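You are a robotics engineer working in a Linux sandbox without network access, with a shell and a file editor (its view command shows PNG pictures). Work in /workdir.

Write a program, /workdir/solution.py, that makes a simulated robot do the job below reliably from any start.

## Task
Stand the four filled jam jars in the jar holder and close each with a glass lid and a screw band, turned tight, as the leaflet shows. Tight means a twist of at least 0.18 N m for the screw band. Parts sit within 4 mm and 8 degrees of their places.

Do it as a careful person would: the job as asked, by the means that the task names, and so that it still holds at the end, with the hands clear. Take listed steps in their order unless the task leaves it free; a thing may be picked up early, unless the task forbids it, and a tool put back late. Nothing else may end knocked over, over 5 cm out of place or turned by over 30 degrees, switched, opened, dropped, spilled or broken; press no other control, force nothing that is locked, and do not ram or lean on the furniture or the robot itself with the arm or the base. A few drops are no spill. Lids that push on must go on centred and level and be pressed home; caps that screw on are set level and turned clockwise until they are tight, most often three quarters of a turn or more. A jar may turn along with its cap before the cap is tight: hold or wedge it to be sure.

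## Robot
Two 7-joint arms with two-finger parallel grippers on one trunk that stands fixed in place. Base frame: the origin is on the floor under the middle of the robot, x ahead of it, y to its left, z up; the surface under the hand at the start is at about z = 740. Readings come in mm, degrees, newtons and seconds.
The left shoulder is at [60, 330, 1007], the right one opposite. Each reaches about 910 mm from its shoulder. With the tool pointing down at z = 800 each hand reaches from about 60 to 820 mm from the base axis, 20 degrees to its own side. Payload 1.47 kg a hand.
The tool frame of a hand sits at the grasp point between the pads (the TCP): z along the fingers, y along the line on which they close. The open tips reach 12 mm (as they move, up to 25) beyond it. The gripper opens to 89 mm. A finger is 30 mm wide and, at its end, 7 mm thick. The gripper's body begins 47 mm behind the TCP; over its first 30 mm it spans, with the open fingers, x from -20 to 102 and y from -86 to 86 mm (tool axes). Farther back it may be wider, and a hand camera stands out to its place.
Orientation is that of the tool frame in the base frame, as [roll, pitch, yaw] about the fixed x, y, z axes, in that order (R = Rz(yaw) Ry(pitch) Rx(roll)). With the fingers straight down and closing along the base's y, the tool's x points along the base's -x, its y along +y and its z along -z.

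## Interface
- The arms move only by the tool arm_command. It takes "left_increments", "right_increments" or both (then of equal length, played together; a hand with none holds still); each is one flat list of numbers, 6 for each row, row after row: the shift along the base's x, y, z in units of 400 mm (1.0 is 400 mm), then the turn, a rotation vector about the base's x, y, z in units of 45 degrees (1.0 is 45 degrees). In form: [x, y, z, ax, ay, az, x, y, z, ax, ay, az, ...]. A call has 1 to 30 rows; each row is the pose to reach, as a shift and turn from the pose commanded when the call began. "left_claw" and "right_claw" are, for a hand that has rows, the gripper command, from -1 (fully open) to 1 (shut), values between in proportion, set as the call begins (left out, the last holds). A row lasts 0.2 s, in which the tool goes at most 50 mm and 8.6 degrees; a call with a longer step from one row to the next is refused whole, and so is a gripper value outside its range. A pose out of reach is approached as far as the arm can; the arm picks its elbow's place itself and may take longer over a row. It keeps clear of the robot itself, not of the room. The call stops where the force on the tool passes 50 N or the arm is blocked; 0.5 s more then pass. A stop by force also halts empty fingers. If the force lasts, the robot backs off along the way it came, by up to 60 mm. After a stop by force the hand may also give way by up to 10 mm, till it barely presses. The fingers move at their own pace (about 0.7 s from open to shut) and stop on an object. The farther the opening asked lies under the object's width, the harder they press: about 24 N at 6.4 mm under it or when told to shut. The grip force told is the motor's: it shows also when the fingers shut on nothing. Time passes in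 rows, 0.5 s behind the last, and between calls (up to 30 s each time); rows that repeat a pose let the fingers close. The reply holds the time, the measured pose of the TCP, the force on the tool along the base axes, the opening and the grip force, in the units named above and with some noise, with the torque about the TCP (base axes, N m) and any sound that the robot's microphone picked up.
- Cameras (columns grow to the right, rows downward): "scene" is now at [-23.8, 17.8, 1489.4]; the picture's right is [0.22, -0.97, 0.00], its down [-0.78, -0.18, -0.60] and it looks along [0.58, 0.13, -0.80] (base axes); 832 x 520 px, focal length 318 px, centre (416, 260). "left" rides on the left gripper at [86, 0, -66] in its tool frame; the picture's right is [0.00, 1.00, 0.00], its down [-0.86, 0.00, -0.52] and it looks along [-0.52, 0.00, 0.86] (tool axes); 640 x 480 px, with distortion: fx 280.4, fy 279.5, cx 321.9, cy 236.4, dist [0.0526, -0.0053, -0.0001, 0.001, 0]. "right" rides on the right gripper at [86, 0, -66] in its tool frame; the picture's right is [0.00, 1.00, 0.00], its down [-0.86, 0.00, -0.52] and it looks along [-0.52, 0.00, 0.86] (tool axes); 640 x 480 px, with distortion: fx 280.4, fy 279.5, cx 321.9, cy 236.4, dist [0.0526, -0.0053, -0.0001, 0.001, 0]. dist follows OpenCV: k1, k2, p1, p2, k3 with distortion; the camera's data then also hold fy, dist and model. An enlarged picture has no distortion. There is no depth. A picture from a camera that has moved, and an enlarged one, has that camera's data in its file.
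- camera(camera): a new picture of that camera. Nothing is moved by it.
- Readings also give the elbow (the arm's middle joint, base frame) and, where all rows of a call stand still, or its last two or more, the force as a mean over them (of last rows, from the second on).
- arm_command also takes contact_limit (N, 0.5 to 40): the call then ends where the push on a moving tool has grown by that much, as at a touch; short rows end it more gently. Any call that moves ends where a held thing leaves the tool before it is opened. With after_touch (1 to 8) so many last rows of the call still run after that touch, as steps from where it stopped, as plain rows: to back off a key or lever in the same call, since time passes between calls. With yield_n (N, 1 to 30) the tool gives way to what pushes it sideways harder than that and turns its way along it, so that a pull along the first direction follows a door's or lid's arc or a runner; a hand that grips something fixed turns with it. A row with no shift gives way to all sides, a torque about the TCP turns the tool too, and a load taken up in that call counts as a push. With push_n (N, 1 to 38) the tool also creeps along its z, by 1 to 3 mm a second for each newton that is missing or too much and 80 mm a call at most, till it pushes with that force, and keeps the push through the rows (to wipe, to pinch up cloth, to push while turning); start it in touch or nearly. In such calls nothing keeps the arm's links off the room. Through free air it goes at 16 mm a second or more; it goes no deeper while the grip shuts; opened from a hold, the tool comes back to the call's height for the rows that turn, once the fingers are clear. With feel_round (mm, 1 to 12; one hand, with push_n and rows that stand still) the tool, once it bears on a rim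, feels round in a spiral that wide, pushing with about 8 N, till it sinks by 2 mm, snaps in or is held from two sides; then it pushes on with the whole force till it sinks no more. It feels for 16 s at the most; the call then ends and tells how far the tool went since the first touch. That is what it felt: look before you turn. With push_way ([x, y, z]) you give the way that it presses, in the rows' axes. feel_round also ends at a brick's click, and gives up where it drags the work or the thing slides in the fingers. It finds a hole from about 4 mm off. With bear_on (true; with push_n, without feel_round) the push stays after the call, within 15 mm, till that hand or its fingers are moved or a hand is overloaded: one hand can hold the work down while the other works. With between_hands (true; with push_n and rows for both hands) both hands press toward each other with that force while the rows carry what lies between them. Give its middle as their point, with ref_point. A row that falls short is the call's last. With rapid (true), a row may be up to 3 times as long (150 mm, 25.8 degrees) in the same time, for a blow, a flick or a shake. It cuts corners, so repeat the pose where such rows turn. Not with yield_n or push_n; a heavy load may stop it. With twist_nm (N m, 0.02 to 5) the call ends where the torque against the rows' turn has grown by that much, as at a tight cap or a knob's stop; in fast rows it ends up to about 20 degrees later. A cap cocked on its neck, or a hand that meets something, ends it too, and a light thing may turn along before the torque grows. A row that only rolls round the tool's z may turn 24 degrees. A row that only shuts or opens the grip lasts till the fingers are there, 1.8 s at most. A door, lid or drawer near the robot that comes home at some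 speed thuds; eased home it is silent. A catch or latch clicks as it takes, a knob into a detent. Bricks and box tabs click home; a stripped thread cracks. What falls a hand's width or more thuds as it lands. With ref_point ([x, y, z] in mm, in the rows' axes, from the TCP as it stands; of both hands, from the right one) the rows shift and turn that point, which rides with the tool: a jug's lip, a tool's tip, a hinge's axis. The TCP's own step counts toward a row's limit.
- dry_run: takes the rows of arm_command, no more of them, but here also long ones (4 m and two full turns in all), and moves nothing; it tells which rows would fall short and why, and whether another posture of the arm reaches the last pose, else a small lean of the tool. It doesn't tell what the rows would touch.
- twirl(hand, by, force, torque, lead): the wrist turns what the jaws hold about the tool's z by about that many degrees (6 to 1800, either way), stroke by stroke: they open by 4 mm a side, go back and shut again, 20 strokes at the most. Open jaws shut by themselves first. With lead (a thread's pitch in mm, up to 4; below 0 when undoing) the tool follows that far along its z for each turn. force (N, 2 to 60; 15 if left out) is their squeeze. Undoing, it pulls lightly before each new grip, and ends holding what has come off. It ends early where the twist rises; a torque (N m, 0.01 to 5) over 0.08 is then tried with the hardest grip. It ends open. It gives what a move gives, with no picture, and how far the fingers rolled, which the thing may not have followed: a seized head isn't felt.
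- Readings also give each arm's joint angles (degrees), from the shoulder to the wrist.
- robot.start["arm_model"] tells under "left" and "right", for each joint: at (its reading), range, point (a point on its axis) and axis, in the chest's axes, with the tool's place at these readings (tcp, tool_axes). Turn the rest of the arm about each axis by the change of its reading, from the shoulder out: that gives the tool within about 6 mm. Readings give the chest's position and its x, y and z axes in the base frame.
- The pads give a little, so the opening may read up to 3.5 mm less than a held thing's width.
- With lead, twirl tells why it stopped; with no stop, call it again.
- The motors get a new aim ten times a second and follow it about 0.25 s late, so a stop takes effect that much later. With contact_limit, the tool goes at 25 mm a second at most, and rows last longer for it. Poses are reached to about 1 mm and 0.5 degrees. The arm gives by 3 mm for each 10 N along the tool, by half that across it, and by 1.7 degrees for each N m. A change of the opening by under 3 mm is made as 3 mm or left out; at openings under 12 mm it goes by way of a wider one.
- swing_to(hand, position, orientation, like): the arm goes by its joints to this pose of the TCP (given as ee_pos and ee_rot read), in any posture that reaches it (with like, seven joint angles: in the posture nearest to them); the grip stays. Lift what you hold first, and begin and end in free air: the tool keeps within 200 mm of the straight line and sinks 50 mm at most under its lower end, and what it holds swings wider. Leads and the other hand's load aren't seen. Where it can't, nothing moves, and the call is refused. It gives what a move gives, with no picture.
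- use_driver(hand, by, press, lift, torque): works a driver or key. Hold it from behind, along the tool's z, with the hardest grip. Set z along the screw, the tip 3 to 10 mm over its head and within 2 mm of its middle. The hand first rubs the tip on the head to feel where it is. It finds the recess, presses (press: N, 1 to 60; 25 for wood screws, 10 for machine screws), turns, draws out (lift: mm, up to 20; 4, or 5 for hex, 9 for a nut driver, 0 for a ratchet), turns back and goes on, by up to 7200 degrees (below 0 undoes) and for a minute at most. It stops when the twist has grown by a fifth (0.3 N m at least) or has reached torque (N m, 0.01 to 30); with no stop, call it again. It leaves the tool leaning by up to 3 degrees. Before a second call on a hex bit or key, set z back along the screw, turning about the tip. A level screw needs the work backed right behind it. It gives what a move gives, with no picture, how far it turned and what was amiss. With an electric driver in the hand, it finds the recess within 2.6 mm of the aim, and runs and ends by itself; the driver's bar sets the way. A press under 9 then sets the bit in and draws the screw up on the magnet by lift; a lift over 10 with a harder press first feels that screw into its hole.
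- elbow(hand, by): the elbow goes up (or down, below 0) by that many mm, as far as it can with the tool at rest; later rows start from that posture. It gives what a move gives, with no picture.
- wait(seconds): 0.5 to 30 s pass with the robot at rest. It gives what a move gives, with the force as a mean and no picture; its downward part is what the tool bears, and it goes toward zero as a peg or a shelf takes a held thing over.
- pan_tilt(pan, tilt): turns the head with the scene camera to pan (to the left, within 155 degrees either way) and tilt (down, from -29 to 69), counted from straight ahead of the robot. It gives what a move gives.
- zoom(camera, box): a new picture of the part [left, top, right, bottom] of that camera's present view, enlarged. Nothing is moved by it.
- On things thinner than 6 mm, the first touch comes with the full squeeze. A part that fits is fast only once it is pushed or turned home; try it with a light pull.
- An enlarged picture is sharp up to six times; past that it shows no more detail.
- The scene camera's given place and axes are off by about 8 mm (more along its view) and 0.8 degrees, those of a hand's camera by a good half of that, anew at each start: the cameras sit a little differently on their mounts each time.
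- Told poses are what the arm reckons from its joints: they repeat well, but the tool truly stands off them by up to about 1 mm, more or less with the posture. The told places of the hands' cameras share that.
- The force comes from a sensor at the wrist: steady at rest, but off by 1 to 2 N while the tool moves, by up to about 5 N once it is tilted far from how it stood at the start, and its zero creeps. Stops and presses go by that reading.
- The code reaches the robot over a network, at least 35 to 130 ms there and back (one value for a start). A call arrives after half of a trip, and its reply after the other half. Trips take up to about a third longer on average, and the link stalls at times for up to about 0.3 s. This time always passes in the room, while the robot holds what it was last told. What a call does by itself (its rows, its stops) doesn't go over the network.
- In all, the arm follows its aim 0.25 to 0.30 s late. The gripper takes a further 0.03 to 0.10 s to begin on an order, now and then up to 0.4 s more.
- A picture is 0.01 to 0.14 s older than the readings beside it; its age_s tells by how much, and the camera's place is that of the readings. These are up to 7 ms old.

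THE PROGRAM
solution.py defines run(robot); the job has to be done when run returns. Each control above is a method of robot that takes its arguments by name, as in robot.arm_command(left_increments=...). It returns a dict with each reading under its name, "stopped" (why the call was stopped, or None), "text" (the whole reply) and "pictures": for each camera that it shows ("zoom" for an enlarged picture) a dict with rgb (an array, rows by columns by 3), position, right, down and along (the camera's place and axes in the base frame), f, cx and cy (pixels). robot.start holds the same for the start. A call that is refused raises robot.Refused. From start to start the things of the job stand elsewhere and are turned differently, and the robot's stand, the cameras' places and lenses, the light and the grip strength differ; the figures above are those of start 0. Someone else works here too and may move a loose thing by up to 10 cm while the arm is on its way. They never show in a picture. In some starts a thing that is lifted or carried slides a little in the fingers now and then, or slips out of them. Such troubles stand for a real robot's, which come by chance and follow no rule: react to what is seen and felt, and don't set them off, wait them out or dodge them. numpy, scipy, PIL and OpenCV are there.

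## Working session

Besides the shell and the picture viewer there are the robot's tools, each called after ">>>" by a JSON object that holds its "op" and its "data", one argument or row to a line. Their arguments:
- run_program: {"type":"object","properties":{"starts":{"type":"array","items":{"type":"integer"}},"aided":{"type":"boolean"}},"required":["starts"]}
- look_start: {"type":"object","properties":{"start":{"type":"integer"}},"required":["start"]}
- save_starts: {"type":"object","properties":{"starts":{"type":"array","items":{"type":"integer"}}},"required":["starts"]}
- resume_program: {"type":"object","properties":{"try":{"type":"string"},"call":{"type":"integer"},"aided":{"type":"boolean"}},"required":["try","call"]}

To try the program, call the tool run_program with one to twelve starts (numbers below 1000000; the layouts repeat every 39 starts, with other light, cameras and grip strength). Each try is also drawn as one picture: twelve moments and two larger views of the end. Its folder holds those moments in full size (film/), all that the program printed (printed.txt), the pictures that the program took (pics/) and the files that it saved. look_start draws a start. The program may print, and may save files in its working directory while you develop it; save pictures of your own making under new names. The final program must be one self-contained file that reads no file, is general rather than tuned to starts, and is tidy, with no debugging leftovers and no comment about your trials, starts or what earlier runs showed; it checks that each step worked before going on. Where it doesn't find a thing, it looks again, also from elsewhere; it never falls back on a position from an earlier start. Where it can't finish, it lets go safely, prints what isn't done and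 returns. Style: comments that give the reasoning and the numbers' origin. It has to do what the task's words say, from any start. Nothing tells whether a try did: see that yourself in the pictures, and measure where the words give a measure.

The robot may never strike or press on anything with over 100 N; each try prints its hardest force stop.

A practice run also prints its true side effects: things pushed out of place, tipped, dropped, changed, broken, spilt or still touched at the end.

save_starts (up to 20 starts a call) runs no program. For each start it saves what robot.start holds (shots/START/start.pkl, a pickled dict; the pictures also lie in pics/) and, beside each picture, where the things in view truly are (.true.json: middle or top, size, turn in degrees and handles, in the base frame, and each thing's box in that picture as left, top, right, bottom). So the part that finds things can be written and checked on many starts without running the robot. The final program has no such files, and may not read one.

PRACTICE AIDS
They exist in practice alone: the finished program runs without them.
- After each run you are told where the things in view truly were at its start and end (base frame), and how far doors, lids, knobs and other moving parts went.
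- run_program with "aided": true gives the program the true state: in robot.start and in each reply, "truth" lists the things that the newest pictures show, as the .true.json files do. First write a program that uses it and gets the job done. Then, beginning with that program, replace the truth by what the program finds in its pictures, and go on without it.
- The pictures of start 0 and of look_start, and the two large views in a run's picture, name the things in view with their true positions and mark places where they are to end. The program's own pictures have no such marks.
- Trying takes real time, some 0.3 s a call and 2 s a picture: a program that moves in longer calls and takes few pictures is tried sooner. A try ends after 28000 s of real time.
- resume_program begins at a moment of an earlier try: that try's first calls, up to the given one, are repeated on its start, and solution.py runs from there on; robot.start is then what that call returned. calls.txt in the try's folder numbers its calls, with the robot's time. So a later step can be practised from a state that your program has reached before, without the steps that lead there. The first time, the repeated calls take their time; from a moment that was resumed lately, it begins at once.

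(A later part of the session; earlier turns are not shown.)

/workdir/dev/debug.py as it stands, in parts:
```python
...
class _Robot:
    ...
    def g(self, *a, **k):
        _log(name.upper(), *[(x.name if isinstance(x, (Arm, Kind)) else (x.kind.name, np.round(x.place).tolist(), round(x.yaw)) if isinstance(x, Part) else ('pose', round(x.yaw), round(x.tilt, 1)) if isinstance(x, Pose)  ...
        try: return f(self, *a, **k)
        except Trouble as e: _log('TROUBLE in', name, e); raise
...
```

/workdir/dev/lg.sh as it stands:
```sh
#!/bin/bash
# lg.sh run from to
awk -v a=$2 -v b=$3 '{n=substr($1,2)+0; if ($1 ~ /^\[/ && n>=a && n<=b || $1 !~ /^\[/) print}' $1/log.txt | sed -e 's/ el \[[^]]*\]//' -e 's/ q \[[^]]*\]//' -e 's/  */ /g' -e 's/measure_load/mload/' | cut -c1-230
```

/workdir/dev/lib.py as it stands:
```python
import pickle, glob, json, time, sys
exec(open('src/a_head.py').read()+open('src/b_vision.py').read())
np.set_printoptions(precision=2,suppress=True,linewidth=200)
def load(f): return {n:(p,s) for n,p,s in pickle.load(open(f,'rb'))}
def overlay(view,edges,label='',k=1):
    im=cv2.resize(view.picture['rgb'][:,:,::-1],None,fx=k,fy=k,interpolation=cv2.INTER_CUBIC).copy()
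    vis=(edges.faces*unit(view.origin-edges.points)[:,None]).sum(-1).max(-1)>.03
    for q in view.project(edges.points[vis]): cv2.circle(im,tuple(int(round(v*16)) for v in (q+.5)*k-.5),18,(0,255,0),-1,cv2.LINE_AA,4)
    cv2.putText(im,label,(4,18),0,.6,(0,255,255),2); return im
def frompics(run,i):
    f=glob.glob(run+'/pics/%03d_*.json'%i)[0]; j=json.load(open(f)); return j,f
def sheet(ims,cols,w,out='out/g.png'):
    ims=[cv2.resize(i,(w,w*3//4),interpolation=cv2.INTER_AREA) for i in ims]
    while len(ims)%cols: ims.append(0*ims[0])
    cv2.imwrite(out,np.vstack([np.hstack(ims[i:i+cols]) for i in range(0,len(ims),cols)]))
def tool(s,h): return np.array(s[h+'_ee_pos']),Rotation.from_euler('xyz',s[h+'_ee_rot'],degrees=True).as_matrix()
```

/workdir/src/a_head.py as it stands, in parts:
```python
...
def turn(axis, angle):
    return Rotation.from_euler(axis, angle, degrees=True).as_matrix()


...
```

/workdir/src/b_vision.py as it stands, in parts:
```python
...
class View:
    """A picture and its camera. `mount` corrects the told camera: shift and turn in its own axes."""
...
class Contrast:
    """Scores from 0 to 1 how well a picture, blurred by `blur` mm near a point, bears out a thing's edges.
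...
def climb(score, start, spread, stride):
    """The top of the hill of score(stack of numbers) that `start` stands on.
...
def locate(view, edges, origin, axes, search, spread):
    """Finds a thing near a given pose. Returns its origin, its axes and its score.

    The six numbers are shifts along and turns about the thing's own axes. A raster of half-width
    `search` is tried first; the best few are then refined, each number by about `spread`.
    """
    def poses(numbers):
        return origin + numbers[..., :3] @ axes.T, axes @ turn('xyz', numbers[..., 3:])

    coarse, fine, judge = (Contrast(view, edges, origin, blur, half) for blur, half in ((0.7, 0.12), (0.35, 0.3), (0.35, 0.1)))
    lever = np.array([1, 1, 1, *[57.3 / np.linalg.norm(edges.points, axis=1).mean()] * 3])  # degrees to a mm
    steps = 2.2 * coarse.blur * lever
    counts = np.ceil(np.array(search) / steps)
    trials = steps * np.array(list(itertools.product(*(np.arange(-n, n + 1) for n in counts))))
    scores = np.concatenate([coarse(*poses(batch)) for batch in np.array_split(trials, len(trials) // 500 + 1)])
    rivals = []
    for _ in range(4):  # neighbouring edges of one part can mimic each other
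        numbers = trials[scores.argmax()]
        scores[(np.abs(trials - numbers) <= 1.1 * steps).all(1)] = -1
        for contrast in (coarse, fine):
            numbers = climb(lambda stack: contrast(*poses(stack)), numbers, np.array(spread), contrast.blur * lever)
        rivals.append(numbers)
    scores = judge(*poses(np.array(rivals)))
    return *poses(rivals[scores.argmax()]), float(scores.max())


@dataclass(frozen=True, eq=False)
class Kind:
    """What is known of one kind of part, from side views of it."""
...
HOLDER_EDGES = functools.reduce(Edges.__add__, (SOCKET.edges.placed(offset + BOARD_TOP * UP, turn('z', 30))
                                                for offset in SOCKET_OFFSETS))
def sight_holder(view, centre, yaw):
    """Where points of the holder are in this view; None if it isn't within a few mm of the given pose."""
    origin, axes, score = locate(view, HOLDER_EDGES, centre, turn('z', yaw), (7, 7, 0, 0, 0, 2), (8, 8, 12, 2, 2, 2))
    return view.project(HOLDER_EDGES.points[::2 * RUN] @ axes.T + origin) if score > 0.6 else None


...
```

View /workdir/out/g2.png

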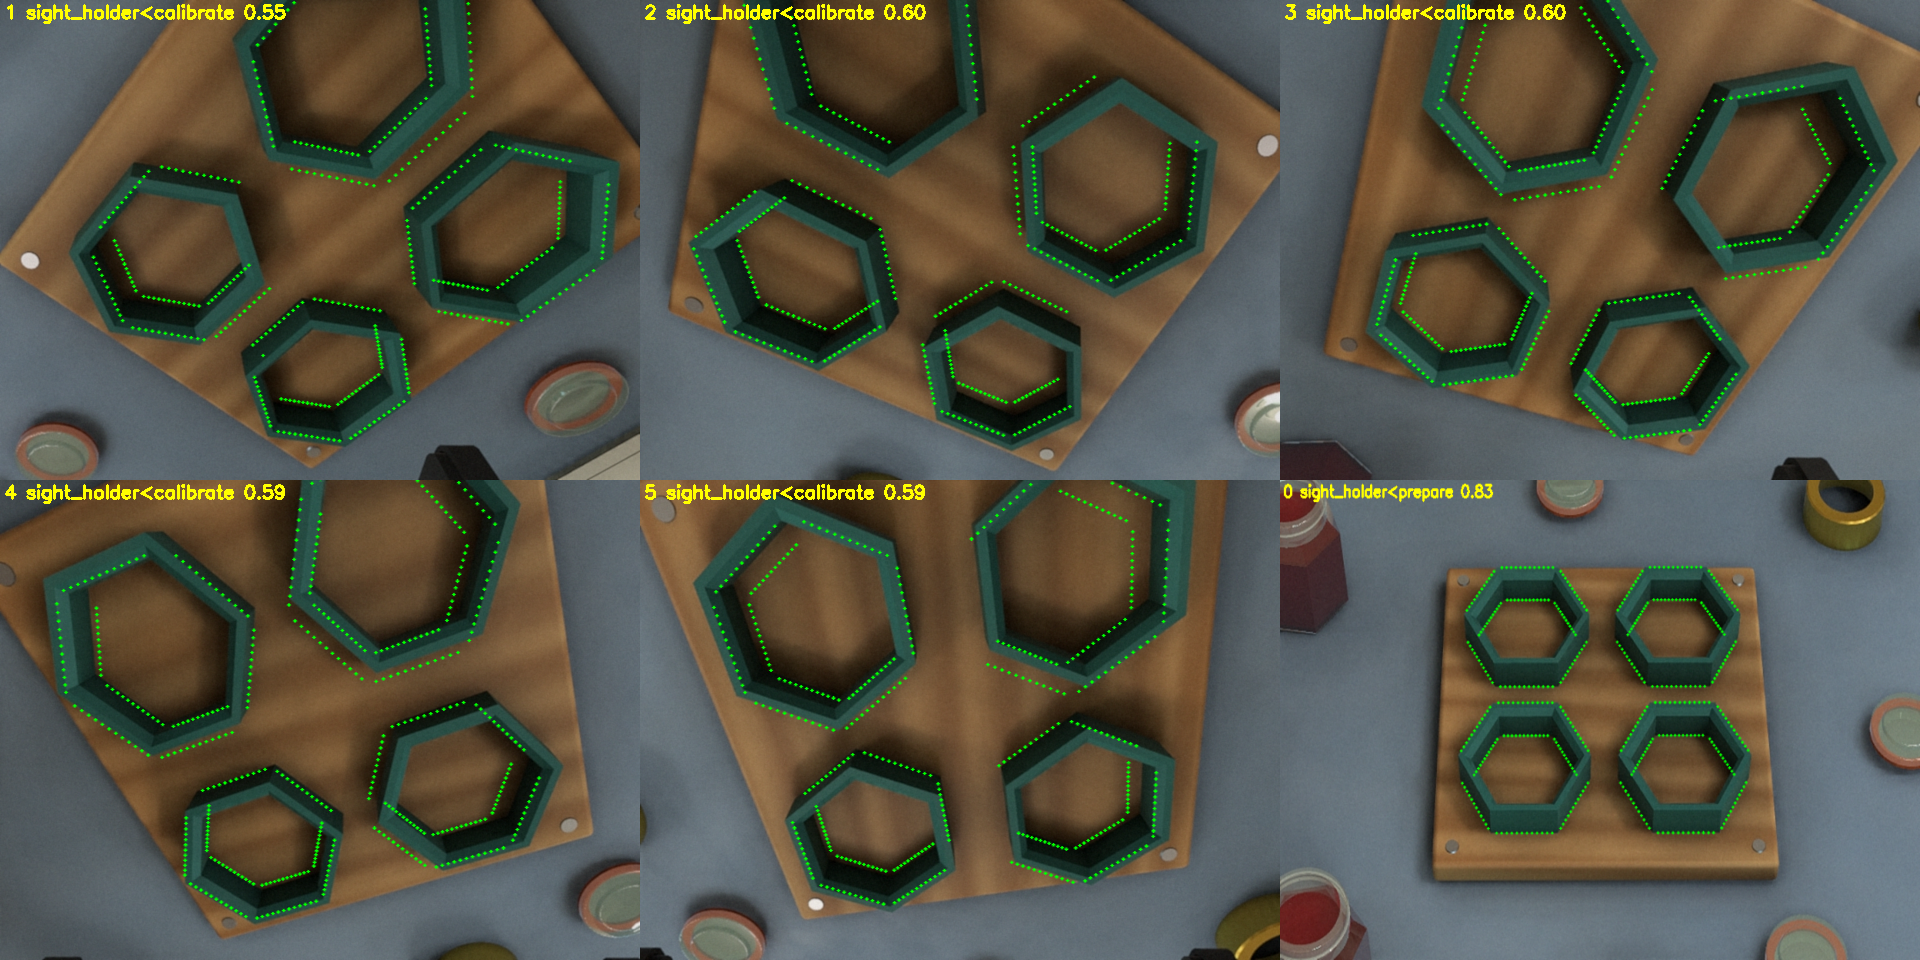

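View /workdir/runs/014_start1/film.png

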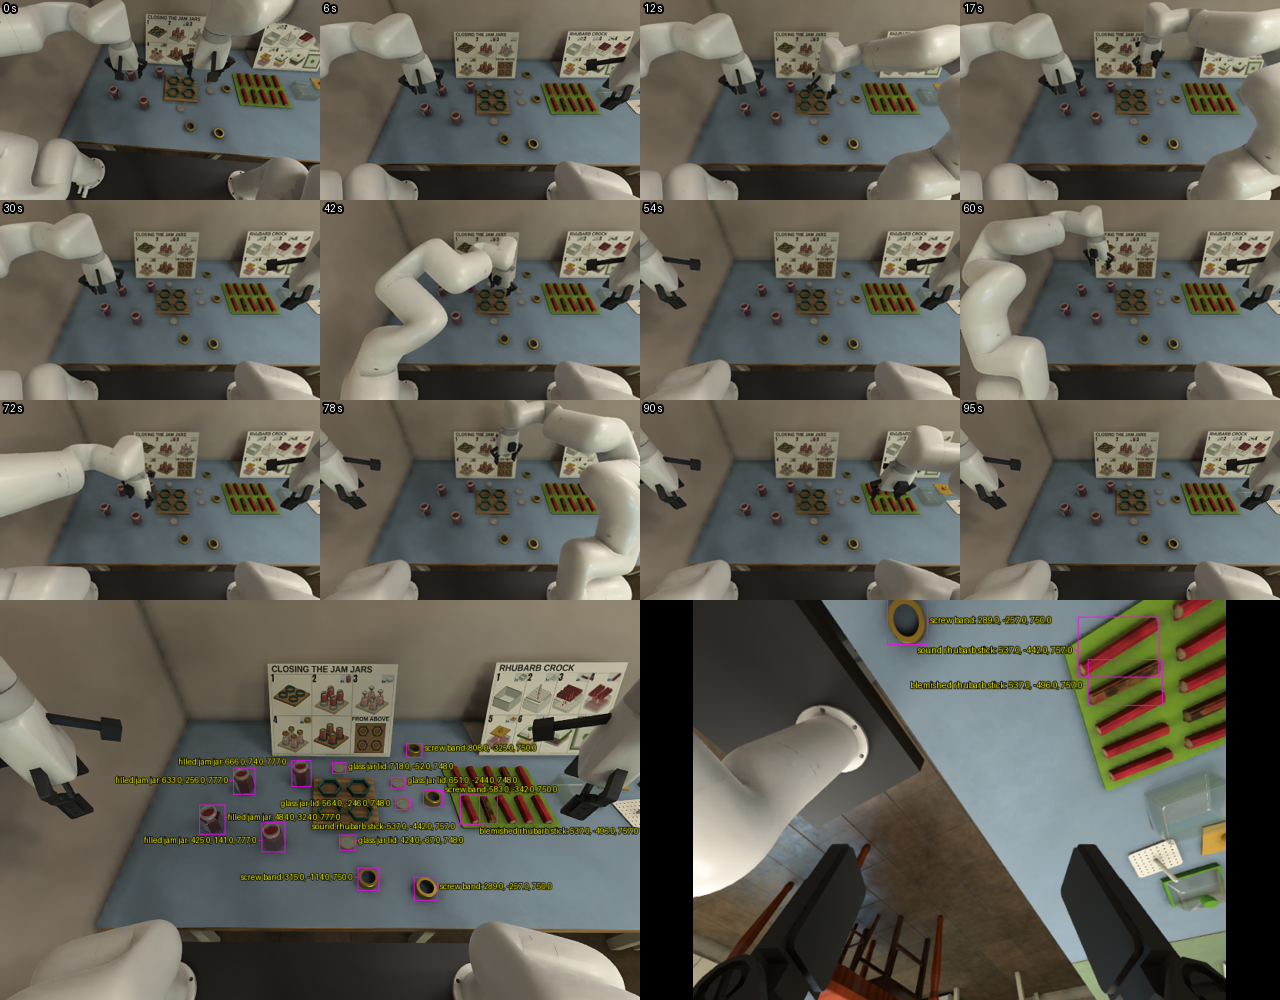

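```bash
cd /workdir && cat > solution.py <<'E'
import numpy as np
def run(robot):
    print(robot.start['left_elbow'], robot.start['right_elbow'])
    for pan,tilt in ((60,25),(110,25)):
        robot.pan_tilt(pan=pan,tilt=tilt); robot.camera(camera='scene')
    r=robot.swing_to(hand='left', position=[300, 400, 1120], orientation=[180, 0, -60], like=[-16, -40, 0, 125, 0, 95, -76])
    print(r['text'])
    robot.camera(camera='scene')
    robot.pan_tilt(pan=60,tilt=25); robot.camera(camera='scene')
E
dev/lg.sh runs/014_start3 0 600 | grep -n -E 'TROUBLE|leant' | head -20; grep -l leant runs/*/log.txt
```

```text
153:[161] TROUBLE in set_down the right arm fell short
154:[161] TROUBLE in put_on the right arm fell short
231:[241] TROUBLE in set_down the lid does not go home
232:[241] TROUBLE in put_on the lid does not go home
282:[292] TROUBLE in set_down the lid does not go home
283:[292] TROUBLE in put_on the lid does not go home
358:[370] TROUBLE in set_down the lid does not go home
359:[370] TROUBLE in put_on the lid does not go home
411:[423] TROUBLE in set_down the lid does not go home
412:[423] TROUBLE in put_on the lid does not go home
464:[476] TROUBLE in set_down the lid does not go home
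465:[476] TROUBLE in put_on the lid does not go home
runs/014_start1/log.txt
```

>>> {"op": "run_program", "data": {
  "starts": [1],
  "aided": true
}}

```text
start 1: the program ran to its end; ended at 7 s after 8 calls; force stops 0; side effects: none; picture: runs/015_start1/film.png
truly, at the start (base frame, mm): filled jam jar middle [425.0, 141.0, 777.0], turned 140.0 degrees; glass jar lid middle [564.0, -246.0, 748.0], turned -55.0 degrees; filled jam jar middle [633.0, 256.0, 777.0], turned -82.0 degrees; glass jar lid middle [651.0, -244.0, 748.0], turned -118.0 degrees; filled jam jar middle [666.0, 74.0, 777.0], turned 152.0 degrees; glass jar lid middle [424.0, -67.0, 748.0], turned -138.0 degrees; filled jam jar middle [484.0, 324.0, 777.0], turned 118.0 degrees; glass jar lid middle [718.0, -52.0, 748.0], turned -71.0 degrees; screw band middle [583.0, -342.0, 750.0], turned -40.0 degrees; screw band middle [315.0, -114.0, 750.0], turned 50.0 degrees; screw band middle [289.0, -257.0, 750.0], turned -178.0 degrees; screw band middle [808.0, -325.0, 750.0], turned -84.0 degrees
truly, at the end (base frame, mm): filled jam jar middle [425.0, 141.0, 777.0], turned 140.0 degrees; glass jar lid middle [564.0, -246.0, 748.0], turned -55.0 degrees; filled jam jar middle [633.0, 256.0, 777.0], turned -82.0 degrees; glass jar lid middle [651.0, -244.0, 748.0], turned -118.0 degrees; filled jam jar middle [666.0, 74.0, 777.0], turned 152.0 degrees; glass jar lid middle [424.0, -67.0, 748.0], turned -138.0 degrees; filled jam jar middle [484.0, 324.0, 777.0], turned 118.0 degrees; glass jar lid middle [718.0, -52.0, 748.0], turned -71.0 degrees; screw band middle [583.0, -342.0, 750.0], turned -40.0 degrees; screw band middle [315.0, -114.0, 750.0],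 turned 50.0 degrees; screw band middle [289.0, -257.0, 750.0], turned -178.0 degrees; screw band middle [808.0, -325.0, 750.0], turned -84.0 degrees
[74.0, 427.2, 1288.1] [45.0, -380.9, 1300.1]
t: 4.9
left_ee_pos: [421.6, 229.6, 1022.5]
left_ee_rot: [-178.7, -0.8, -162.8]
left_ft_force: [0.3, -0.1, 0.0]
left_moment: [0.02, 0.04, -0.01]
left_finger_gap: 88.7
left_finger_force: 0.1
left_joint angles: [62.8, -27.4, -40.0, 127.3, -16.3, 74.6, -132.4]
left_elbow: [44.9, 433.9, 1285.9]
right_ee_pos: [375.7, -111.9, 1076.6]
right_ee_rot: [-180.0, 0.0, -179.9]
right_ft_force: [-0.1, -0.1, 0.0]
right_moment: [0.02, -0.01, 0.0]
right_finger_gap: 88.7
right_finger_force: 0.0
right_joint angles: [56.0, -19.4, -17.6, 117.5, -5.8, 81.2, -139.8]
right_elbow: [45.0, -380.9, 1300.1]
the left forearm leant on something, up to 37 N
chest position: [0.3, -0.4, 1007.0]
chest axes: [[1.0, 0.0, -0.0003], [0.0, 1.0, 0.0004], [0.0003, -0.0004, 1.0]]
head pan, tilt: [110.0, 25.0]
stops so far: 1
stopped (left hand): the arm was blocked; the commanded pose is now the measured one
```

```bash
cd /workdir && ls runs/015_start1/pics/ && python - <<'E'
import cv2,glob,numpy as np
f=sorted(glob.glob('runs/015_start1/pics/*scene.png'))[-4:]
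ims=[cv2.imread(x) for x in f]
cv2.imwrite('out/g.png',np.vstack([np.hstack(ims[:2]),np.hstack([ims[3],ims[2]])]))
E
```

```text
000_left.json
000_left.png
000_right.json
000_right.png
000_scene.json
000_scene.png
002_scene.json
002_scene.png
004_scene.json
004_scene.png
006_scene.json
006_scene.png
008_scene.json
008_scene.png
```

View /workdir/out/g.png

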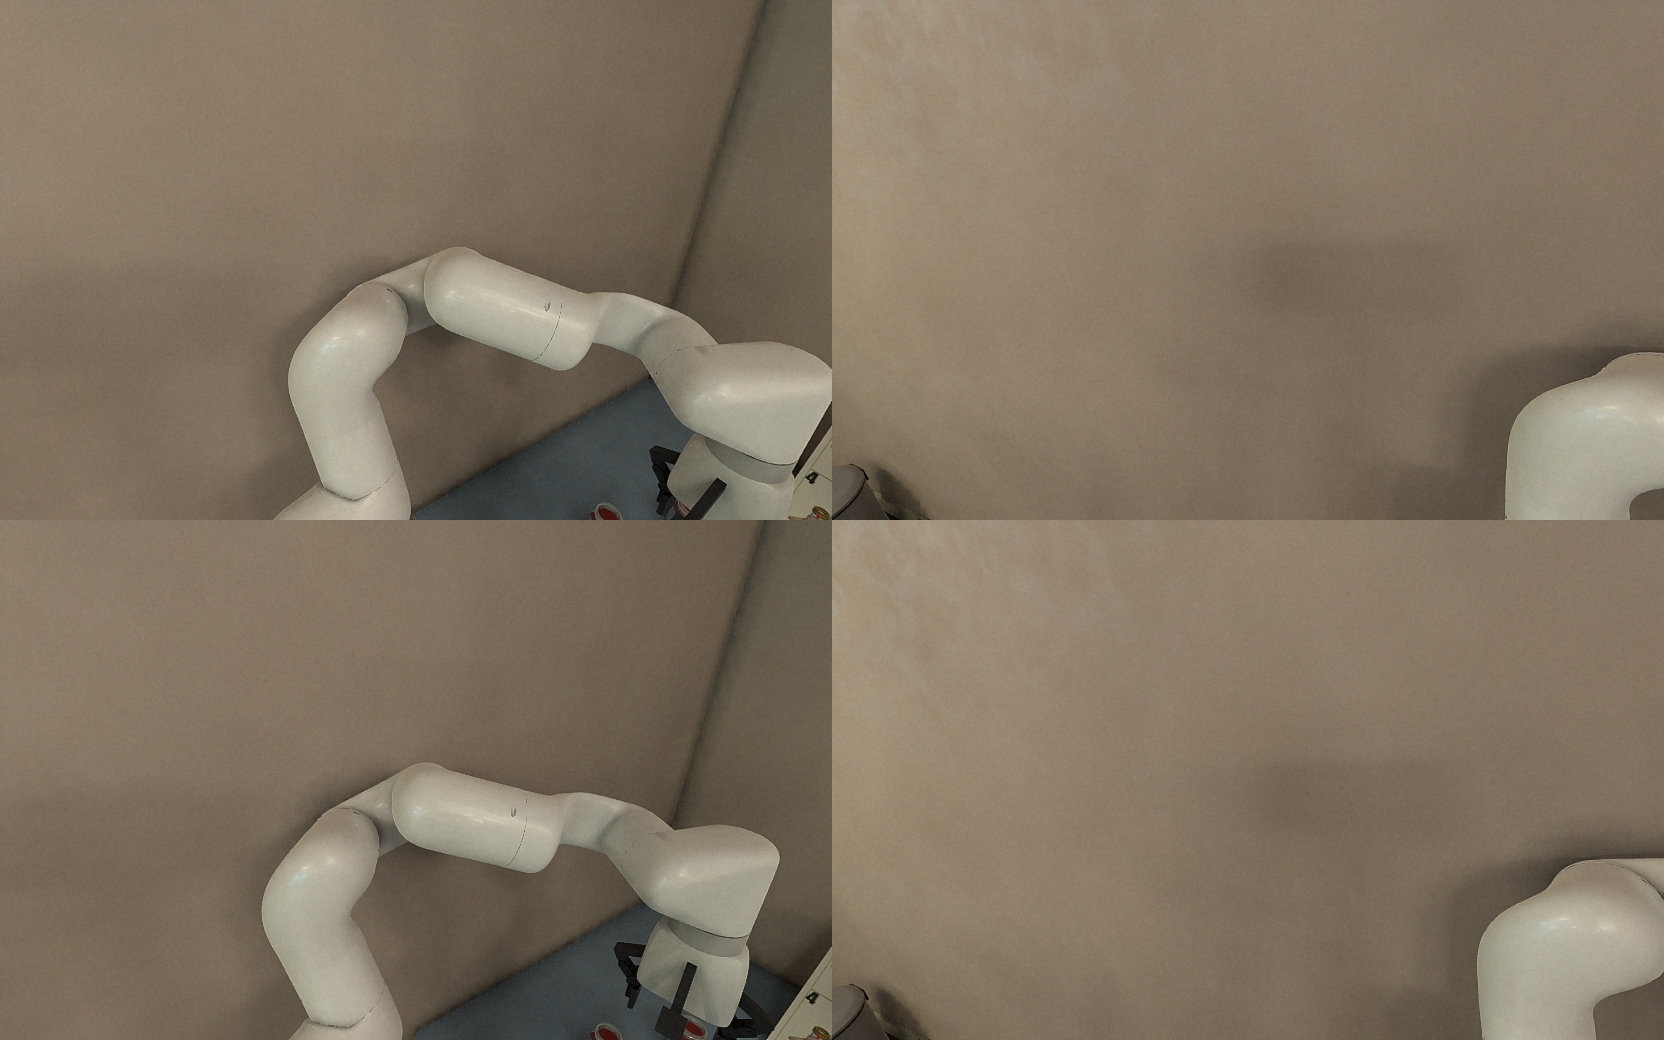

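```bash
cd /workdir && python - <<'E'
import json,numpy as np,re,glob
j=json.load(open('runs/015_start1/pics/008_scene.json'))
A=np.array([j['right'],j['down'],j['along']]);o=np.array(j['position'])
for u,v in ((420,510),(530,447),(650,385)):
    d=np.array([(u-j['cx'])/j['f'],(v-j['cy'])/j['f'],1])@A; print(o+d*(740-o[2])/d[2])
for f in sorted(glob.glob('runs/01[34]_*/log.txt')):
    R=[]
    for l in open(f):
        m=re.search(r'(arm_c|swing|twirl) l \[([^\]]*)\].* q \[([^\]]*)\] el \[([^\]]*)\]',l)
        if m: R.append([float(x) for g in m.groups()[1:] for x in g.split()])
    R=np.array(R); i=R[1:,11].argmax()+1 if len(R)>1 else 0
    print(f,R[i].astype(int).tolist(),'q3 range',R[:,5].min(),R[:,5].max(),'q7',R[:,9].min(),R[:,9].max())
import pickle
for s in range(20):
    d=pickle.load(open(f'shots/{s}/start.pkl','rb')); print(s,d['left_elbow'][1],end='; ')
print(json.dumps(d['arm_model']['left'])[:1500])
E
cat dev/lay.py
```

```text
[207.78459452 520.05943461 740.        ]
[510.33298773 517.87094646 740.        ]
[958.41938477 498.04136526 740.        ]
runs/013_start0/log.txt [326, 113, 899, 50, -19, -10, 147, -4, 51, 63, 36, 374, 1299] q3 range -26.0 28.0 q7 -131.0 155.0
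runs/014_start1/log.txt [679, 349, 1001, -13, 31, 16, 70, -8, 79, 4, 252, 360, 1232] q3 range -54.0 32.0 q7 -133.0 85.0
runs/014_start11/log.txt [652, 391, 788, -4, 36, -2, 96, 1, 47, -52, 276, 347, 1211] q3 range -26.0 27.0 q7 -112.0 109.0
runs/014_start18/log.txt [373, 250, 900, 34, -25, -20, 151, -11, 53, 108, 4, 391, 1293] q3 range -36.0 27.0 q7 -120.0 108.0
runs/014_start3/log.txt [627, 214, 899, 1, 24, 11, 96, -5, 59, -39, 228, 314, 1252] q3 range -23.0 30.0 q7 -129.0 106.0
runs/014_start7/log.txt [572, 257, 899, -1, 13, 10, 112, -2, 55, -81, 178, 324, 1280] q3 range -12.0 20.0 q7 -93.0 97.0
runs/014_start8/log.txt [299, 400, 1119, -15, -42, 0, 127, 0, 95, -75, -93, 288, 1257] q3 range 0.0 0.0 q7 -75.0 -75.0
0 273.9; 1 427.2; 2 485.0; 3 443.0; 4 350.0; 5 422.9; 6 345.1; 7 384.0; 8 461.1; 9 394.2; 10 208.0; 11 361.1; 12 426.2; 13 401.0; 14 430.8; 15 374.0; 16 349.1; 17 342.9; 18 414.0; 19 277.2; {"at": [-83.49, -13.92, 63.73, 113.85, 13.01, 72.78, 155.68], "range": [[-175.0, 175.0], [-116.0, 118.0], [-175.0, 175.0], [-3.0, 181.0], [-175.0, 175.0], [-95.0, 178.0], [-175.0, 175.0]], "point": [[60.0, 330.0, 0.0], [60.0, 330.0, 0.0], [52.0, 260.0, 284.4], [101.3, 277.1, 290.0], [427.0, 405.3, 261.0], [427.0, 405.3, 261.0], [496.3, 436.7, 164.1]], "axis": [[0.0, 0.0, -1.0], [-0.9935, 0.1135, 0.0], [0.0273, 0.2389, -0.9707], [-0.341, 0.915, 0.2157], [-0.8704, -0.394, 0.2951], [-0.4122, 0.9111, 0.0005], [-0.0007, -0.0009, 1.0]], "slides": [false, false, false, false, false, false, false], "tcp": [496.4, 436.8, 14.3], "tool_axes": [[-1.0, -0.0003, -0.0007], [-0.0003, 1.0, 0.0009], [0.0007, 0.0009, -1.0]]}
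import pickle, numpy as np, cv2, sys, json
sys.path.insert(0,'dev')
from ortho import project, plane
ims=[]
for s in (1,3,4,7,8,10,12,15,19):
    d=pickle.load(open(f'shots/{s}/start.pkl','rb'))
    im=plane(d['pictures']['scene'],[0,0,740],[0,-1,0],[-1,0,0],(-900,700),(-1200,-100),3,100)
    cv2.putText(im,str(s),(30,40),0,1,(0,0,255),2); ims.append(im)
cv2.imwrite('out/g.png',np.vstack([np.hstack(ims[i:i+3]) for i in (0,3,6)]))
```

```bash
cd /workdir && grep CAL runs/014_start{3,7,11,18}/log.txt | cut -c1-200; dev/lg.sh runs/014_start3 140 165 | cut -c1-170; echo; dev/lg.sh runs/014_start3 205 226 | cut -c1-170
```

```text
runs/014_start3/log.txt:[25] CAL [620.82, -17.53, 740.0] 1.87 [8.1, 0.74, -7.97, -0.25, 0.44, -1.67] rms [1.13, 1.26, 2.23]
runs/014_start3/log.txt:[35] CAL [620.5, -15.24, 740.0] 0.01 [-3.43, -3.1, 4.95, 0.05, -0.21, 0.14] rms [0.12, 0.07, 0.11]
runs/014_start3/log.txt:[35] CAL [620.5, -15.24, 740.0] 0.02 [-4.76, 4.11, -2.11, 0.12, -0.06, 0.09] rms [0.03]
runs/014_start7/log.txt:[19] CAL [619.55, -65.76, 740.0] 0.03 [0.88, -1.08, 2.15, 0.12, -0.45, 0.39] rms [0.08, 0.06, 0.08]
runs/014_start7/log.txt:[29] CAL [620.63, -63.27, 740.0] 0.15 [0.63, -4.44, -1.69, -0.19, -0.42, 0.1] rms [0.08, 0.06, 0.06]
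runs/014_start7/log.txt:[29] CAL [620.63, -63.27, 740.0] 0.15 [3.39, -3.11, -12.61, -0.17, -0.27, 0.04] rms [0.04]
runs/014_start11/log.txt:[19] CAL [619.78, 35.94, 740.0] -0.16 [0.53, -1.28, 1.27, -0.02, -0.19, 0.48] rms [0.04, 0.04, 0.04]
runs/014_start11/log.txt:[29] CAL [619.08, 34.72, 740.0] -0.26 [4.71, 4.4, -7.89, 0.23, -1.12, -0.17] rms [0.63, 0.68, 1.4]
runs/014_start11/log.txt:[29] CAL [619.08, 34.72, 740.0] -0.24 [-4.52, 5.64, -3.58, -0.35, -0.53, 1.01] rms [0.02]
runs/014_start18/log.txt:[19] CAL [621.24, -14.63, 740.0] -0.11 [4.51, 1.21, -4.84, -0.02, 0.37, 0.08] rms [0.05, 0.03, 0.03]
runs/014_start18/log.txt:[29] CAL [619.35, -14.72, 740.0] -0.18 [-0.57, -2.76, -4.88, 0.2, -0.62, 0.25] rms [0.1, 0.14, 0.11]
runs/014_start18/log.txt:[29] CAL [619.35, -14.72, 740.0] -0.18 [-0.74, 2.31, -8.77, -0.53, 0.01, 0.14] rms [0.01]
[141] FIT#41 measure<reach_round lid share 0.75 at [545. 147.5 734.8] moved [ 2.1 2.2 -5.2] [-0.1 0.4 0. ] 0.1s ('err', [2.1, 1.5, -5.5], 'tilt', 0)
[142] arm_c r [545.3 147.2 783.5] [-179.9 -0.1 119.5] F [0.4, 0.2, 0.2] gap 55.9 t 183.8 
[143] arm_c r [544.4 147.5 767.9] [179.6 0.1 119.5] F [0.3, 0.5, 0.3] gap 55.9 t 185.4 lim 4 
[144] arm_c r [544.5 147.6 768.2] [179.7 0.1 119.5] F [0.1, 0.3, 2.3] gap 44.5 t 186.6 
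[145] arm_c r [543.7 147.2 898.4] [-180. 0.2 119.5] F [0.6, 0.2, -0.5] gap 44.5 t 188.4 
[147] FIT#42 mload<pick lid share 0.56 at [544.5 146.2 875.2] moved [-0.9 -0.2 5. ] [-0. 10.6 -0. ] 0.1s ('err', [-0.2, 1.4, 3.8], 'tilt', 1)
[147] PUT_ON right [666.0, -61.0, 754.0] ('pose', 39, 10.6)
[148] arm_c r [622.1 -98.3 901.1] [-179.8 -10.8 38.9] F [0.3, 1.2, -0.3] gap 44.5 t 191.8 
[150] FIT#43 measure<put_on jar share 0.84 at [669.1 -61.7 752.6] moved [ 2.1 -1. -1.4] [-0.7 -0.1 -2.6] 0.1s ('err', [2.8, -0.3, -1.4], 'tilt', 0)
[150] SET_DOWN right [669.1, -61.7, 822.0] 
[151] arm_c r [665.8 -63.3 900.4] [179.8 -10.5 39.1] F [0.7, 1.2, -0.6] gap 44.5 t 193.8 
[152] arm_c r [667.6 -63.7 867. ] [179.8 -10.5 38.6] F [0.5, 1.0, -0.4] gap 44.5 t 195.4 
[154] FIT#44 mload<set_down lid share 0.59 at [675.5 -59. 846.1] moved [ 6. -1. 2.1] [ 0. 5.9 -0. ] 0.1s ('err', [6.1, 3.5, 6.8], 'tilt', 11)
[155] arm_c r [660.1 -66.8 854.8] [-179.8 -16.9 39.1] F [0.7, 2.3, 2.8] gap 44.5 t 196.7 
[156] arm_c r [660.4 -66.4 853.8] [180. -16.7 38.7] F [0.9, 1.9, -0.5] gap 44.5 t 198.0 lim 5 stopped in row 4 (right hand): the force on the tool changed by as much as w
[157] arm_c r [658.5 -68.3 861.7] [179.9 -15.9 38.8] F [0.3, 1.5, -0.4] gap 44.5 t 199.6 
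[159] FIT#45 mload<set_down lid share 0.64 at [671.2 -59.6 840.6] moved [ 4.3 0.1 -1.1] [-0. -1.8 -0. ] 0.1s ('err', [9.1, 5.3, 6.4], 'tilt', 11)
[160] arm_c r [657.7 -69.2 857.9] [-179.9 -15.1 38.7] F [0.2, 1.9, 4.3] gap 44.5 t 200.6 
[161] arm_c r [658. -68.9 857.1] [180. -14.9 38.8] F [1.0, 3.1, 7.0] gap 44.5 t 201.4 
[161] TROUBLE in set_down the right arm fell short
[161] TROUBLE in put_on the right arm fell short
[161] RECOVER
[161] SET_ASIDE right 
[161] SET_DOWN right [460.0, -180.0, 740.0] 
[162] arm_c r [655.4 -71.7 892.7] [-180. -14.4 38.7] F [0.5, 1.2, -0.5] gap 44.5 t 202.5 
[163] arm_c r [657.8 -68.4 899.3] [179.7 -14.8 39.3] F [0.4, 1.3, -0.7] gap 44.5 t 203.3 
[164] arm_c r [ 446.8 -188. 899.6] [-179.4 -14.8 35.1] F [0.3, 1.2, -0.3] gap 44.5 t 205.3 
[165] arm_c r [ 447.4 -187.1 776.8] [179.8 -14.9 35.8] F [0.7, 1.7, -0.8] gap 44.5 t 206.7 

[205] arm_c l [ 454.9 -180.5 767. ] [-179.8 -0.3 -126.5] F [-0.2, 0.1, -0.1] gap 44.1 t 250.4 
[206] arm_c l [ 455.1 -180.5 899. ] [ 180. -0.2 -126.6] F [0.1, 0.2, -0.8] gap 44.1 t 252.2 
[208] FIT#53 mload<pick lid share 0.77 at [ 455.5 -179.1 871.8] moved [-0.7 -0.5 -0.2] [-0. 1.2 -0. ] 0.1s ('err', [-0.6, -0.2, -0.5], 'tilt', 0)
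[208] PUT_ON left [666.0, 31.0, 754.0] ('pose', -41, 1.2)
[209] arm_c l [626.7 65.4 900.6] [-179.9 -1.3 -41.3] F [0.1, 0.3, -0.5] gap 44.1 t 255.5 
[211] FIT#54 measure<put_on jar share 0.83 at [669.2 29.4 755.9] moved [ 1.6 -1.5 1.9] [-1.5 -0.7 8. ] 0.2s ('err', [1.2, -1.2, 1.8], 'tilt', 0)
[211] SET_DOWN left [669.2, 29.4, 822.0] 
[212] arm_c l [670.7 29.1 900. ] [-180. -1.1 -41.4] F [0.2, 0.1, -0.9] gap 44.1 t 256.9 
[213] arm_c l [670.1 30. 870.2] [-180. -1.1 -41.4] F [0.0, 0.2, -1.1] gap 44.1 t 257.9 
[215] FIT#55 mload<set_down lid share 0.75 at [669. 30.8 842.1] moved [-0.4 0.4 -0.8] [ 0. -0.1 -0. ] 0.1s ('err', [0.0, -0.2, -1.1], 'tilt', 1)
[216] arm_c l [670.2 27.8 859.9] [-180. -1.1 -41.4] F [0.2, 0.1, -0.4] gap 44.1 t 259.1 
[217] arm_c l [670.1 29.2 852.5] [179.6 -1.4 -40.9] F [-1.1, 0.5, 0.3] gap 44.1 t 260.9 lim 5 stopped in row 6 (left hand): the force on the tool changed by as much as wa
[218] arm_c l [670.1 27.2 852.7] [-179.8 -1.8 -41.5] F [-3.9, 1.6, 7.5] gap 44.1 t 262.1 lim 10 
[219] arm_c l [670.8 29.2 864.7] [179.9 -0.5 -41.5] F [0.5, 0.1, -0.4] gap 44.1 t 263.0 
[220] arm_c l [669.8 28.8 870.7] [-179.9 -1.2 -41.1] F [0.1, 0.8, -0.8] gap 44.1 t 263.8 
[222] FIT#56 mload<set_down lid share 0.75 at [668.6 29.3 843.9] moved [ 0.1 -0.3 1.3] [ 0. -0.3 0. ] 0.1s ('err', [-0.4, -0.7, -0.3], 'tilt', 1)
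[223] arm_c l [670.6 28.7 858.9] [-179.8 -1.1 -41.1] F [0.5, 0.2, -0.4] gap 44.1 t 265.1 
[224] arm_c l [670.1 28.5 852.6] [179.8 -0.7 -41.6] F [-1.1, 0.7, -0.2] gap 44.1 t 266.7 lim 5 stopped in row 5 (left hand): the force on the tool changed by as much as w
[225] arm_c l [669.7 28.2 852.4] [180. -1. -41.3] F [-1.3, 0.8, 0.3] gap 44.1 t 268.3 lim 10 stopped in row 4 (left hand): the force on the tool changed by as much as was
[226] arm_c l [670.2 27.3 852.3] [179.6 -1.4 -41.4] F [-5.6, 0.4, 8.9] gap 44.1 t 269.7 lim 15 
```

```bash
cd /workdir && cat > solution.py <<'E'
import numpy as np
np.set_printoptions(precision=2,suppress=True)
def run(robot):
    r=robot.swing_to(hand='left', position=[660, 30, 960], orientation=[180, 0, -40], like=[27, 30, 0, 80, 0, 60, 10])
    cmd=np.array([660,30,960.]); f=open('log.txt','w')
    def show(tag,r): print(tag,np.array(r['left_ee_pos'])-cmd,np.array(r['left_ee_rot'])%360-[180,360,320],end=' | ',file=f)
    show('swing',r); show('w',robot.wait(seconds=1)); print(file=f)
    for d,n,extra in (((0,0,-30),1,0),((0,-1.4,-10),2,0),((0,0.8,-10),4,0),((40,-35,50),2,0),((-40,35,0),2,0),((0,0,-30),1,2),((0,-1.4,-10),2,2),((0,0.8,-10),4,2),((1,0,0),1,0),((0,1,0),1,0),((0,-2,0),1,0),((-1,0,0),1,0),((0,0,30),2,0),((0,0,-10),4,0),((0,0,-10),4,0)):
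        d=np.array(d,float); rows=[np.r_[d*min(i+1,n)/n/400,0,0,0] for i in range(n+extra)]
        r=robot.arm_command(left_increments=np.ravel(rows).tolist()); cmd=cmd+d
        show(str(d),r); show('w',robot.wait(seconds=.5)); show('w',robot.wait(seconds=1.5)); print(file=f)
E
```

```text
(no output)
```

>>> {"op": "run_program", "data": {
  "starts": [0],
  "aided": true
}}

```text
start 0: the program ran to its end; ended at 72 s after 47 calls; force stops 0; side effects: none; picture: runs/016_start0/film.png
truly, at the start (base frame, mm): filled jam jar middle [395.0, 267.0, 777.0], turned -42.0 degrees; glass jar lid middle [501.0, -114.0, 748.0], turned -170.0 degrees; filled jam jar middle [494.0, 257.0, 777.0], turned -145.0 degrees; glass jar lid middle [327.0, 113.0, 748.0], turned 173.0 degrees; filled jam jar middle [675.0, 262.0, 777.0], turned 166.0 degrees; glass jar lid middle [440.0, -3.0, 748.0], turned -156.0 degrees; filled jam jar middle [584.0, 418.0, 777.0], turned 105.0 degrees; glass jar lid middle [699.0, 67.0, 748.0], turned -67.0 degrees; screw band middle [406.0, 119.0, 750.0], turned 128.0 degrees; screw band middle [586.0, -144.0, 750.0], turned -36.0 degrees; screw band middle [706.0, -205.0, 750.0], turned 105.0 degrees; screw band middle [697.0, -79.0, 750.0], turned 139.0 degrees; sound rhubarb stick middle [537.0, -292.0, 757.0], turned 3.0 degrees; blemished rhubarb stick middle [537.0, -346.0, 757.0], turned -2.0 degrees; sound rhubarb stick middle [663.0, -292.0, 757.0], turned 0.0 degrees; sound rhubarb stick middle [537.0, -400.0, 757.0], turned 4.0 degrees
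truly, at the end (base frame, mm): filled jam jar middle [395.0, 267.0, 777.0], turned -42.0 degrees; glass jar lid middle [501.0, -114.0, 748.0], turned -170.0 degrees; filled jam jar middle [494.0, 257.0, 777.0], turned -145.0 degrees; glass jar lid middle [327.0, 113.0, 748.0], turned 173.0 degrees; filled jam jar middle [675.0, 262.0, 777.0], turned 166.0 degrees; glass jar lid middle [440.0, -3.0, 748.0], turned -156.0 degrees; filled jam jar middle [584.0, 418.0, 777.0], turned 105.0 degrees; glass jar lid middle [699.0, 67.0, 748.0], turned -67.0 degrees; screw band middle [406.0, 119.0, 750.0], turned 128.0 degrees; screw band middle [586.0, -144.0, 750.0], turned -36.0 degrees; screw band middle [706.0, -205.0, 750.0], turned 105.0 degrees; screw band middle [697.0, -79.0, 750.0], turned 139.0 degrees; jar closing leaflet middle [870.0, 124.0, 873.0], turned -90.0 degrees; sound rhubarb stick middle [537.0, -292.0, 757.0], turned 3.0 degrees; sound rhubarb stick middle [663.0, -292.0, 757.0], turned 0.0 degrees; blemished rhubarb stick middle [537.0, -346.0, 757.0], turned -2.0 degrees
```

```bash
cd /workdir && sed -e 's/-35[0-9]\.\([0-9]\)/.\1/g' -e 's/  */ /g' runs/016_start0/log.txt
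```

```text
swing [-0.5 -0.9 -0.5] [ 0. -360. -0.1] | w [-0.2 -0.4 -0.2] [ 0. -360. 0.] | 
[ 0. 0. -30.] [-0.3 0.6 0.2] [ 0. -360. 0.] | w [0. 0.5 0.2] [ 0. -360. 0.] | w [0. 0.5 0.2] [ 0. -360. 0.] | 
[ 0. -1.4 -10. ] [ 0.1 -0.5 -0.4] [ 0. -360. 0.] | w [ 0.2 -0.3 -0.3] [ 0. -360. 0.] | w [ 0.2 -0.3 -0.3] [ 0. -360. 0.] | 
[ 0. 0.8 -10. ] [-0.1 0.1 -0.1] [ 0. -360. 0.] | w [-0.2 0.1 0.2] [ 0. -360. 0.] | w [-0.2 0.1 0.1] [ 0. -360. 0.] | 
[ 40. -35. 50.] [-17.6 14.8 -21.5] [ 0. -0.1 0. ] | w [-17.6 15.1 -21.4] [ 0. -360. 0.] | w [-17.6 15.1 -21.4] [ 0. -360. 0.] | 
[-40. 35. 0.] [-18. 15.1 -20.7] [ 0. -0.1 0. ] | w [-17.9 15. -21.1] [ 0. -360. 0.] | w [-17.9 15. -21.1] [ 0. -360. 0.] | 
[ 0. 0. -30.] [-17.9 15.6 -21.4] [ 0. -360. 0.] | w [-17.9 15.6 -21.2] [ 0. -360. 0.] | w [-17.9 15.6 -21.2] [ 0. -360. 0.] | 
[ 0. -1.4 -10. ] [-17.8 15.4 -21.2] [ 0. -360. 0.] | w [-17.8 15.3 -21. ] [ 0. -360. 0.] | w [-17.9 15.3 -21. ] [ 0. -360. 0.] | 
[ 0. 0.8 -10. ] [-18.1 15.2 -21.8] [ 0. -360. 0.] | w [-18.1 15.2 -21.7] [ 0. -360. 0.] | w [-18.1 15.2 -21.7] [ 0. -360. 0.] | 
[1. 0. 0.] [-17.9 15.6 -21.7] [ 0. -360. 0.] | w [-17.9 15.5 -21.6] [ 0. -360. 0.] | w [-17.9 15.5 -21.6] [ 0. -360. 0.] | 
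[0. 1. 0.] [-18.3 15.4 -21.6] [ 0. -360. 0.] | w [-18.4 15.2 -21.7] [ 0. -360. 0.] | w [-18.4 15.2 -21.6] [ 0. -360. 0.] | 
[ 0. -2. 0.] [-17.8 15.1 -21.3] [ 0. -360. 0.] | w [-17.7 15.3 -21.3] [ 0. -360. 0.] | w [-17.7 15.3 -21.3] [ 0. -360. 0.] | 
[-1. 0. 0.] [-17.9 15. -21.7] [ 0. -360. 0.] | w [-17.8 15.2 -21.7] [ 0. -360. 0.] | w [-17.8 15.2 -21.7] [ 0. -360. 0.] | 
[ 0. 0. 30.] [-18.6 15.4 -21.3] [ 0. -360. 0.] | w [-18.5 15.4 -21.3] [ 0. -360. 0.] | w [-18.5 15.4 -21.2] [ 0. -360. 0.] | 
[ 0. 0. -10.] [-18.2 15.2 -21.4] [ 0. -360. 0.] | w [-18. 15.2 -21. ] [ 0. -360. 0.] | w [-18.1 15.2 -21.1] [ 0. -360. 0.] | 
[ 0. 0. -10.] [-17.8 14.9 -21.5] [ 0. -360. 0.] | w [-17.8 14.8 -21.2] [ 0. -360. 0.] | w [-17.8 14.9 -21.3] [ 0. -360. 0.] | 
```

```bash
cd /workdir && python - <<'E'
s=open('src/b_vision.py').read()
old=s[s.index("    coarse, fine, judge = (Contrast"):s.index("@dataclass(frozen=True, eq=False)\nclass Kind")]
new='''    size = np.linalg.norm(edges.points[:, :2], axis=1).mean()
    # From a blur of 3 % of the thing's radius down to the sharpness of a close picture.
    coarse, middle, fine = (Contrast(view, edges, origin, blur, half)
                            for blur, half in zip(np.geomspace(size / 30, 0.35, 3), (0.12, 0.2, 0.3)))
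    lever = np.array([1, 1, 1, *[57.3 / np.linalg.norm(edges.points, axis=1).mean()] * 3])  # degrees to a mm
    steps = 2.2 * coarse.blur * lever
    counts = np.ceil(np.array(search) / steps)
    trials = steps * np.array(list(itertools.product(*(np.arange(-n, n + 1) for n in counts))))
    scores = np.concatenate([coarse(*poses(batch)) for batch in np.array_split(trials, len(trials) // 500 + 1)])
    rivals = []
    for _ in range(4):  # neighbouring edges of one part can mimic each other
        numbers = trials[scores.argmax()]
        scores[(np.abs(trials - numbers) <= 1.1 * steps).all(1)] = -1
        for contrast in (coarse, middle, fine):
            numbers = climb(lambda stack: contrast(*poses(stack)), numbers, np.array(spread), contrast.blur * lever)
        rivals.append(numbers)
    scores = Contrast(view, edges, origin, fine.blur, 0.1)(*poses(np.array(rivals)))
    return *poses(rivals[scores.argmax()]), float(scores.max())


'''
s=s.replace(old,new)
s=s.replace("(7, 7, 0, 0, 0, 2), (8, 8, 12, 2, 2, 2))","(14, 14, 14, 0, 0, 2), (12, 12, 15, 2, 2, 2))")
open('src/b_vision.py','w').write(s)
E
cat > dev/t7.py <<'E'
exec(open('dev/lib.py').read())
rng=np.random.default_rng(0)
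for run in sorted(glob.glob('runs/01[34]_*')):
    F=pickle.load(open(run+'/fits.pkl','rb'))
    out=[]
    for i,f in enumerate(F):
        if f['kind']!='holder': continue
        p=dict(f['pic']); p['rgb']=cv2.imdecode(p['rgb'],1); v=View(p); t=time.time()
        r=locate(v,HOLDER_EDGES,f['origin'],f['axes'],(14,14,14,0,0,2),(12,12,15,2,2,2)); t=time.time()-t
        o=f['origin']+rng.normal(0,5,3)
        r2=locate(v,HOLDER_EDGES,o,f['axes']@turn('z',rng.normal(0,1.5)),(14,14,14,0,0,2),(12,12,15,2,2,2))
        out.append('%.2f>%.2f z%+.0f d%.1f'%(f['share'],r[2],r[0][2]-740,np.linalg.norm(r[0]-r2[0])))
    print(run,'; '.join(out),round(t,1))
E
python dev/t7.py
```

```text
runs/013_start0 0.84>0.84 z+19 d0.2; 0.77>0.77 z-3 d0.0; 0.76>0.76 z-3 d0.0; 0.84>0.84 z-3 d0.0; 0.85>0.85 z-2 d0.0; 0.83>0.83 z-1 d0.0; 0.82>0.82 z-2 d0.0 0.4
runs/014_start1 0.84>0.84 z+0 d0.0; 0.75>0.75 z+6 d0.0; 0.70>0.77 z+5 d0.1; 0.82>0.82 z+6 d0.0; 0.79>0.79 z-6 d0.0; 0.79>0.79 z-7 d0.0; 0.78>0.78 z-6 d0.0 0.4
runs/014_start11 0.84>0.84 z+4 d0.1; 0.76>0.76 z+2 d0.0; 0.76>0.76 z+2 d0.0; 0.81>0.81 z+2 d0.0; 0.84>0.84 z-9 d0.0; 0.82>0.82 z-9 d0.1; 0.64>0.82 z-9 d0.0 0.4
runs/014_start18 0.84>0.84 z+0 d0.0; 0.78>0.78 z-5 d0.0; 0.79>0.79 z-5 d0.1; 0.84>0.84 z-5 d0.0; 0.81>0.81 z-2 d0.0; 0.76>0.76 z-3 d2.4; 0.79>0.79 z-2 d0.0 0.4
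runs/014_start3 0.84>0.84 z-0 d0.3; 0.57>0.79 z-13 d0.0; 0.81>0.81 z-13 d0.0; 0.85>0.85 z-13 d0.0; 0.59>0.85 z-13 d0.0; 0.62>0.82 z-13 d0.0; 0.80>0.80 z+6 d0.0; 0.74>0.64 z+8 d1.7; 0.76>0.70 z+3 d2.8 0.4
runs/014_start7 0.85>0.85 z-10 d0.3; 0.79>0.79 z+3 d0.0; 0.79>0.71 z-2 d0.0; 0.84>0.84 z+3 d0.0; 0.83>0.83 z+0 d0.0; 0.72>0.72 z+0 d0.0; 0.80>0.80 z+1 d0.0 0.4
runs/014_start8 0.83>0.83 z-9 d0.1; 0.55>0.76 z+12 d0.0; 0.60>0.76 z+12 d0.0; 0.60>0.79 z+12 d13.0; 0.59>0.75 z+12 d0.0; 0.59>0.75 z+12 d1.8 0.4
```

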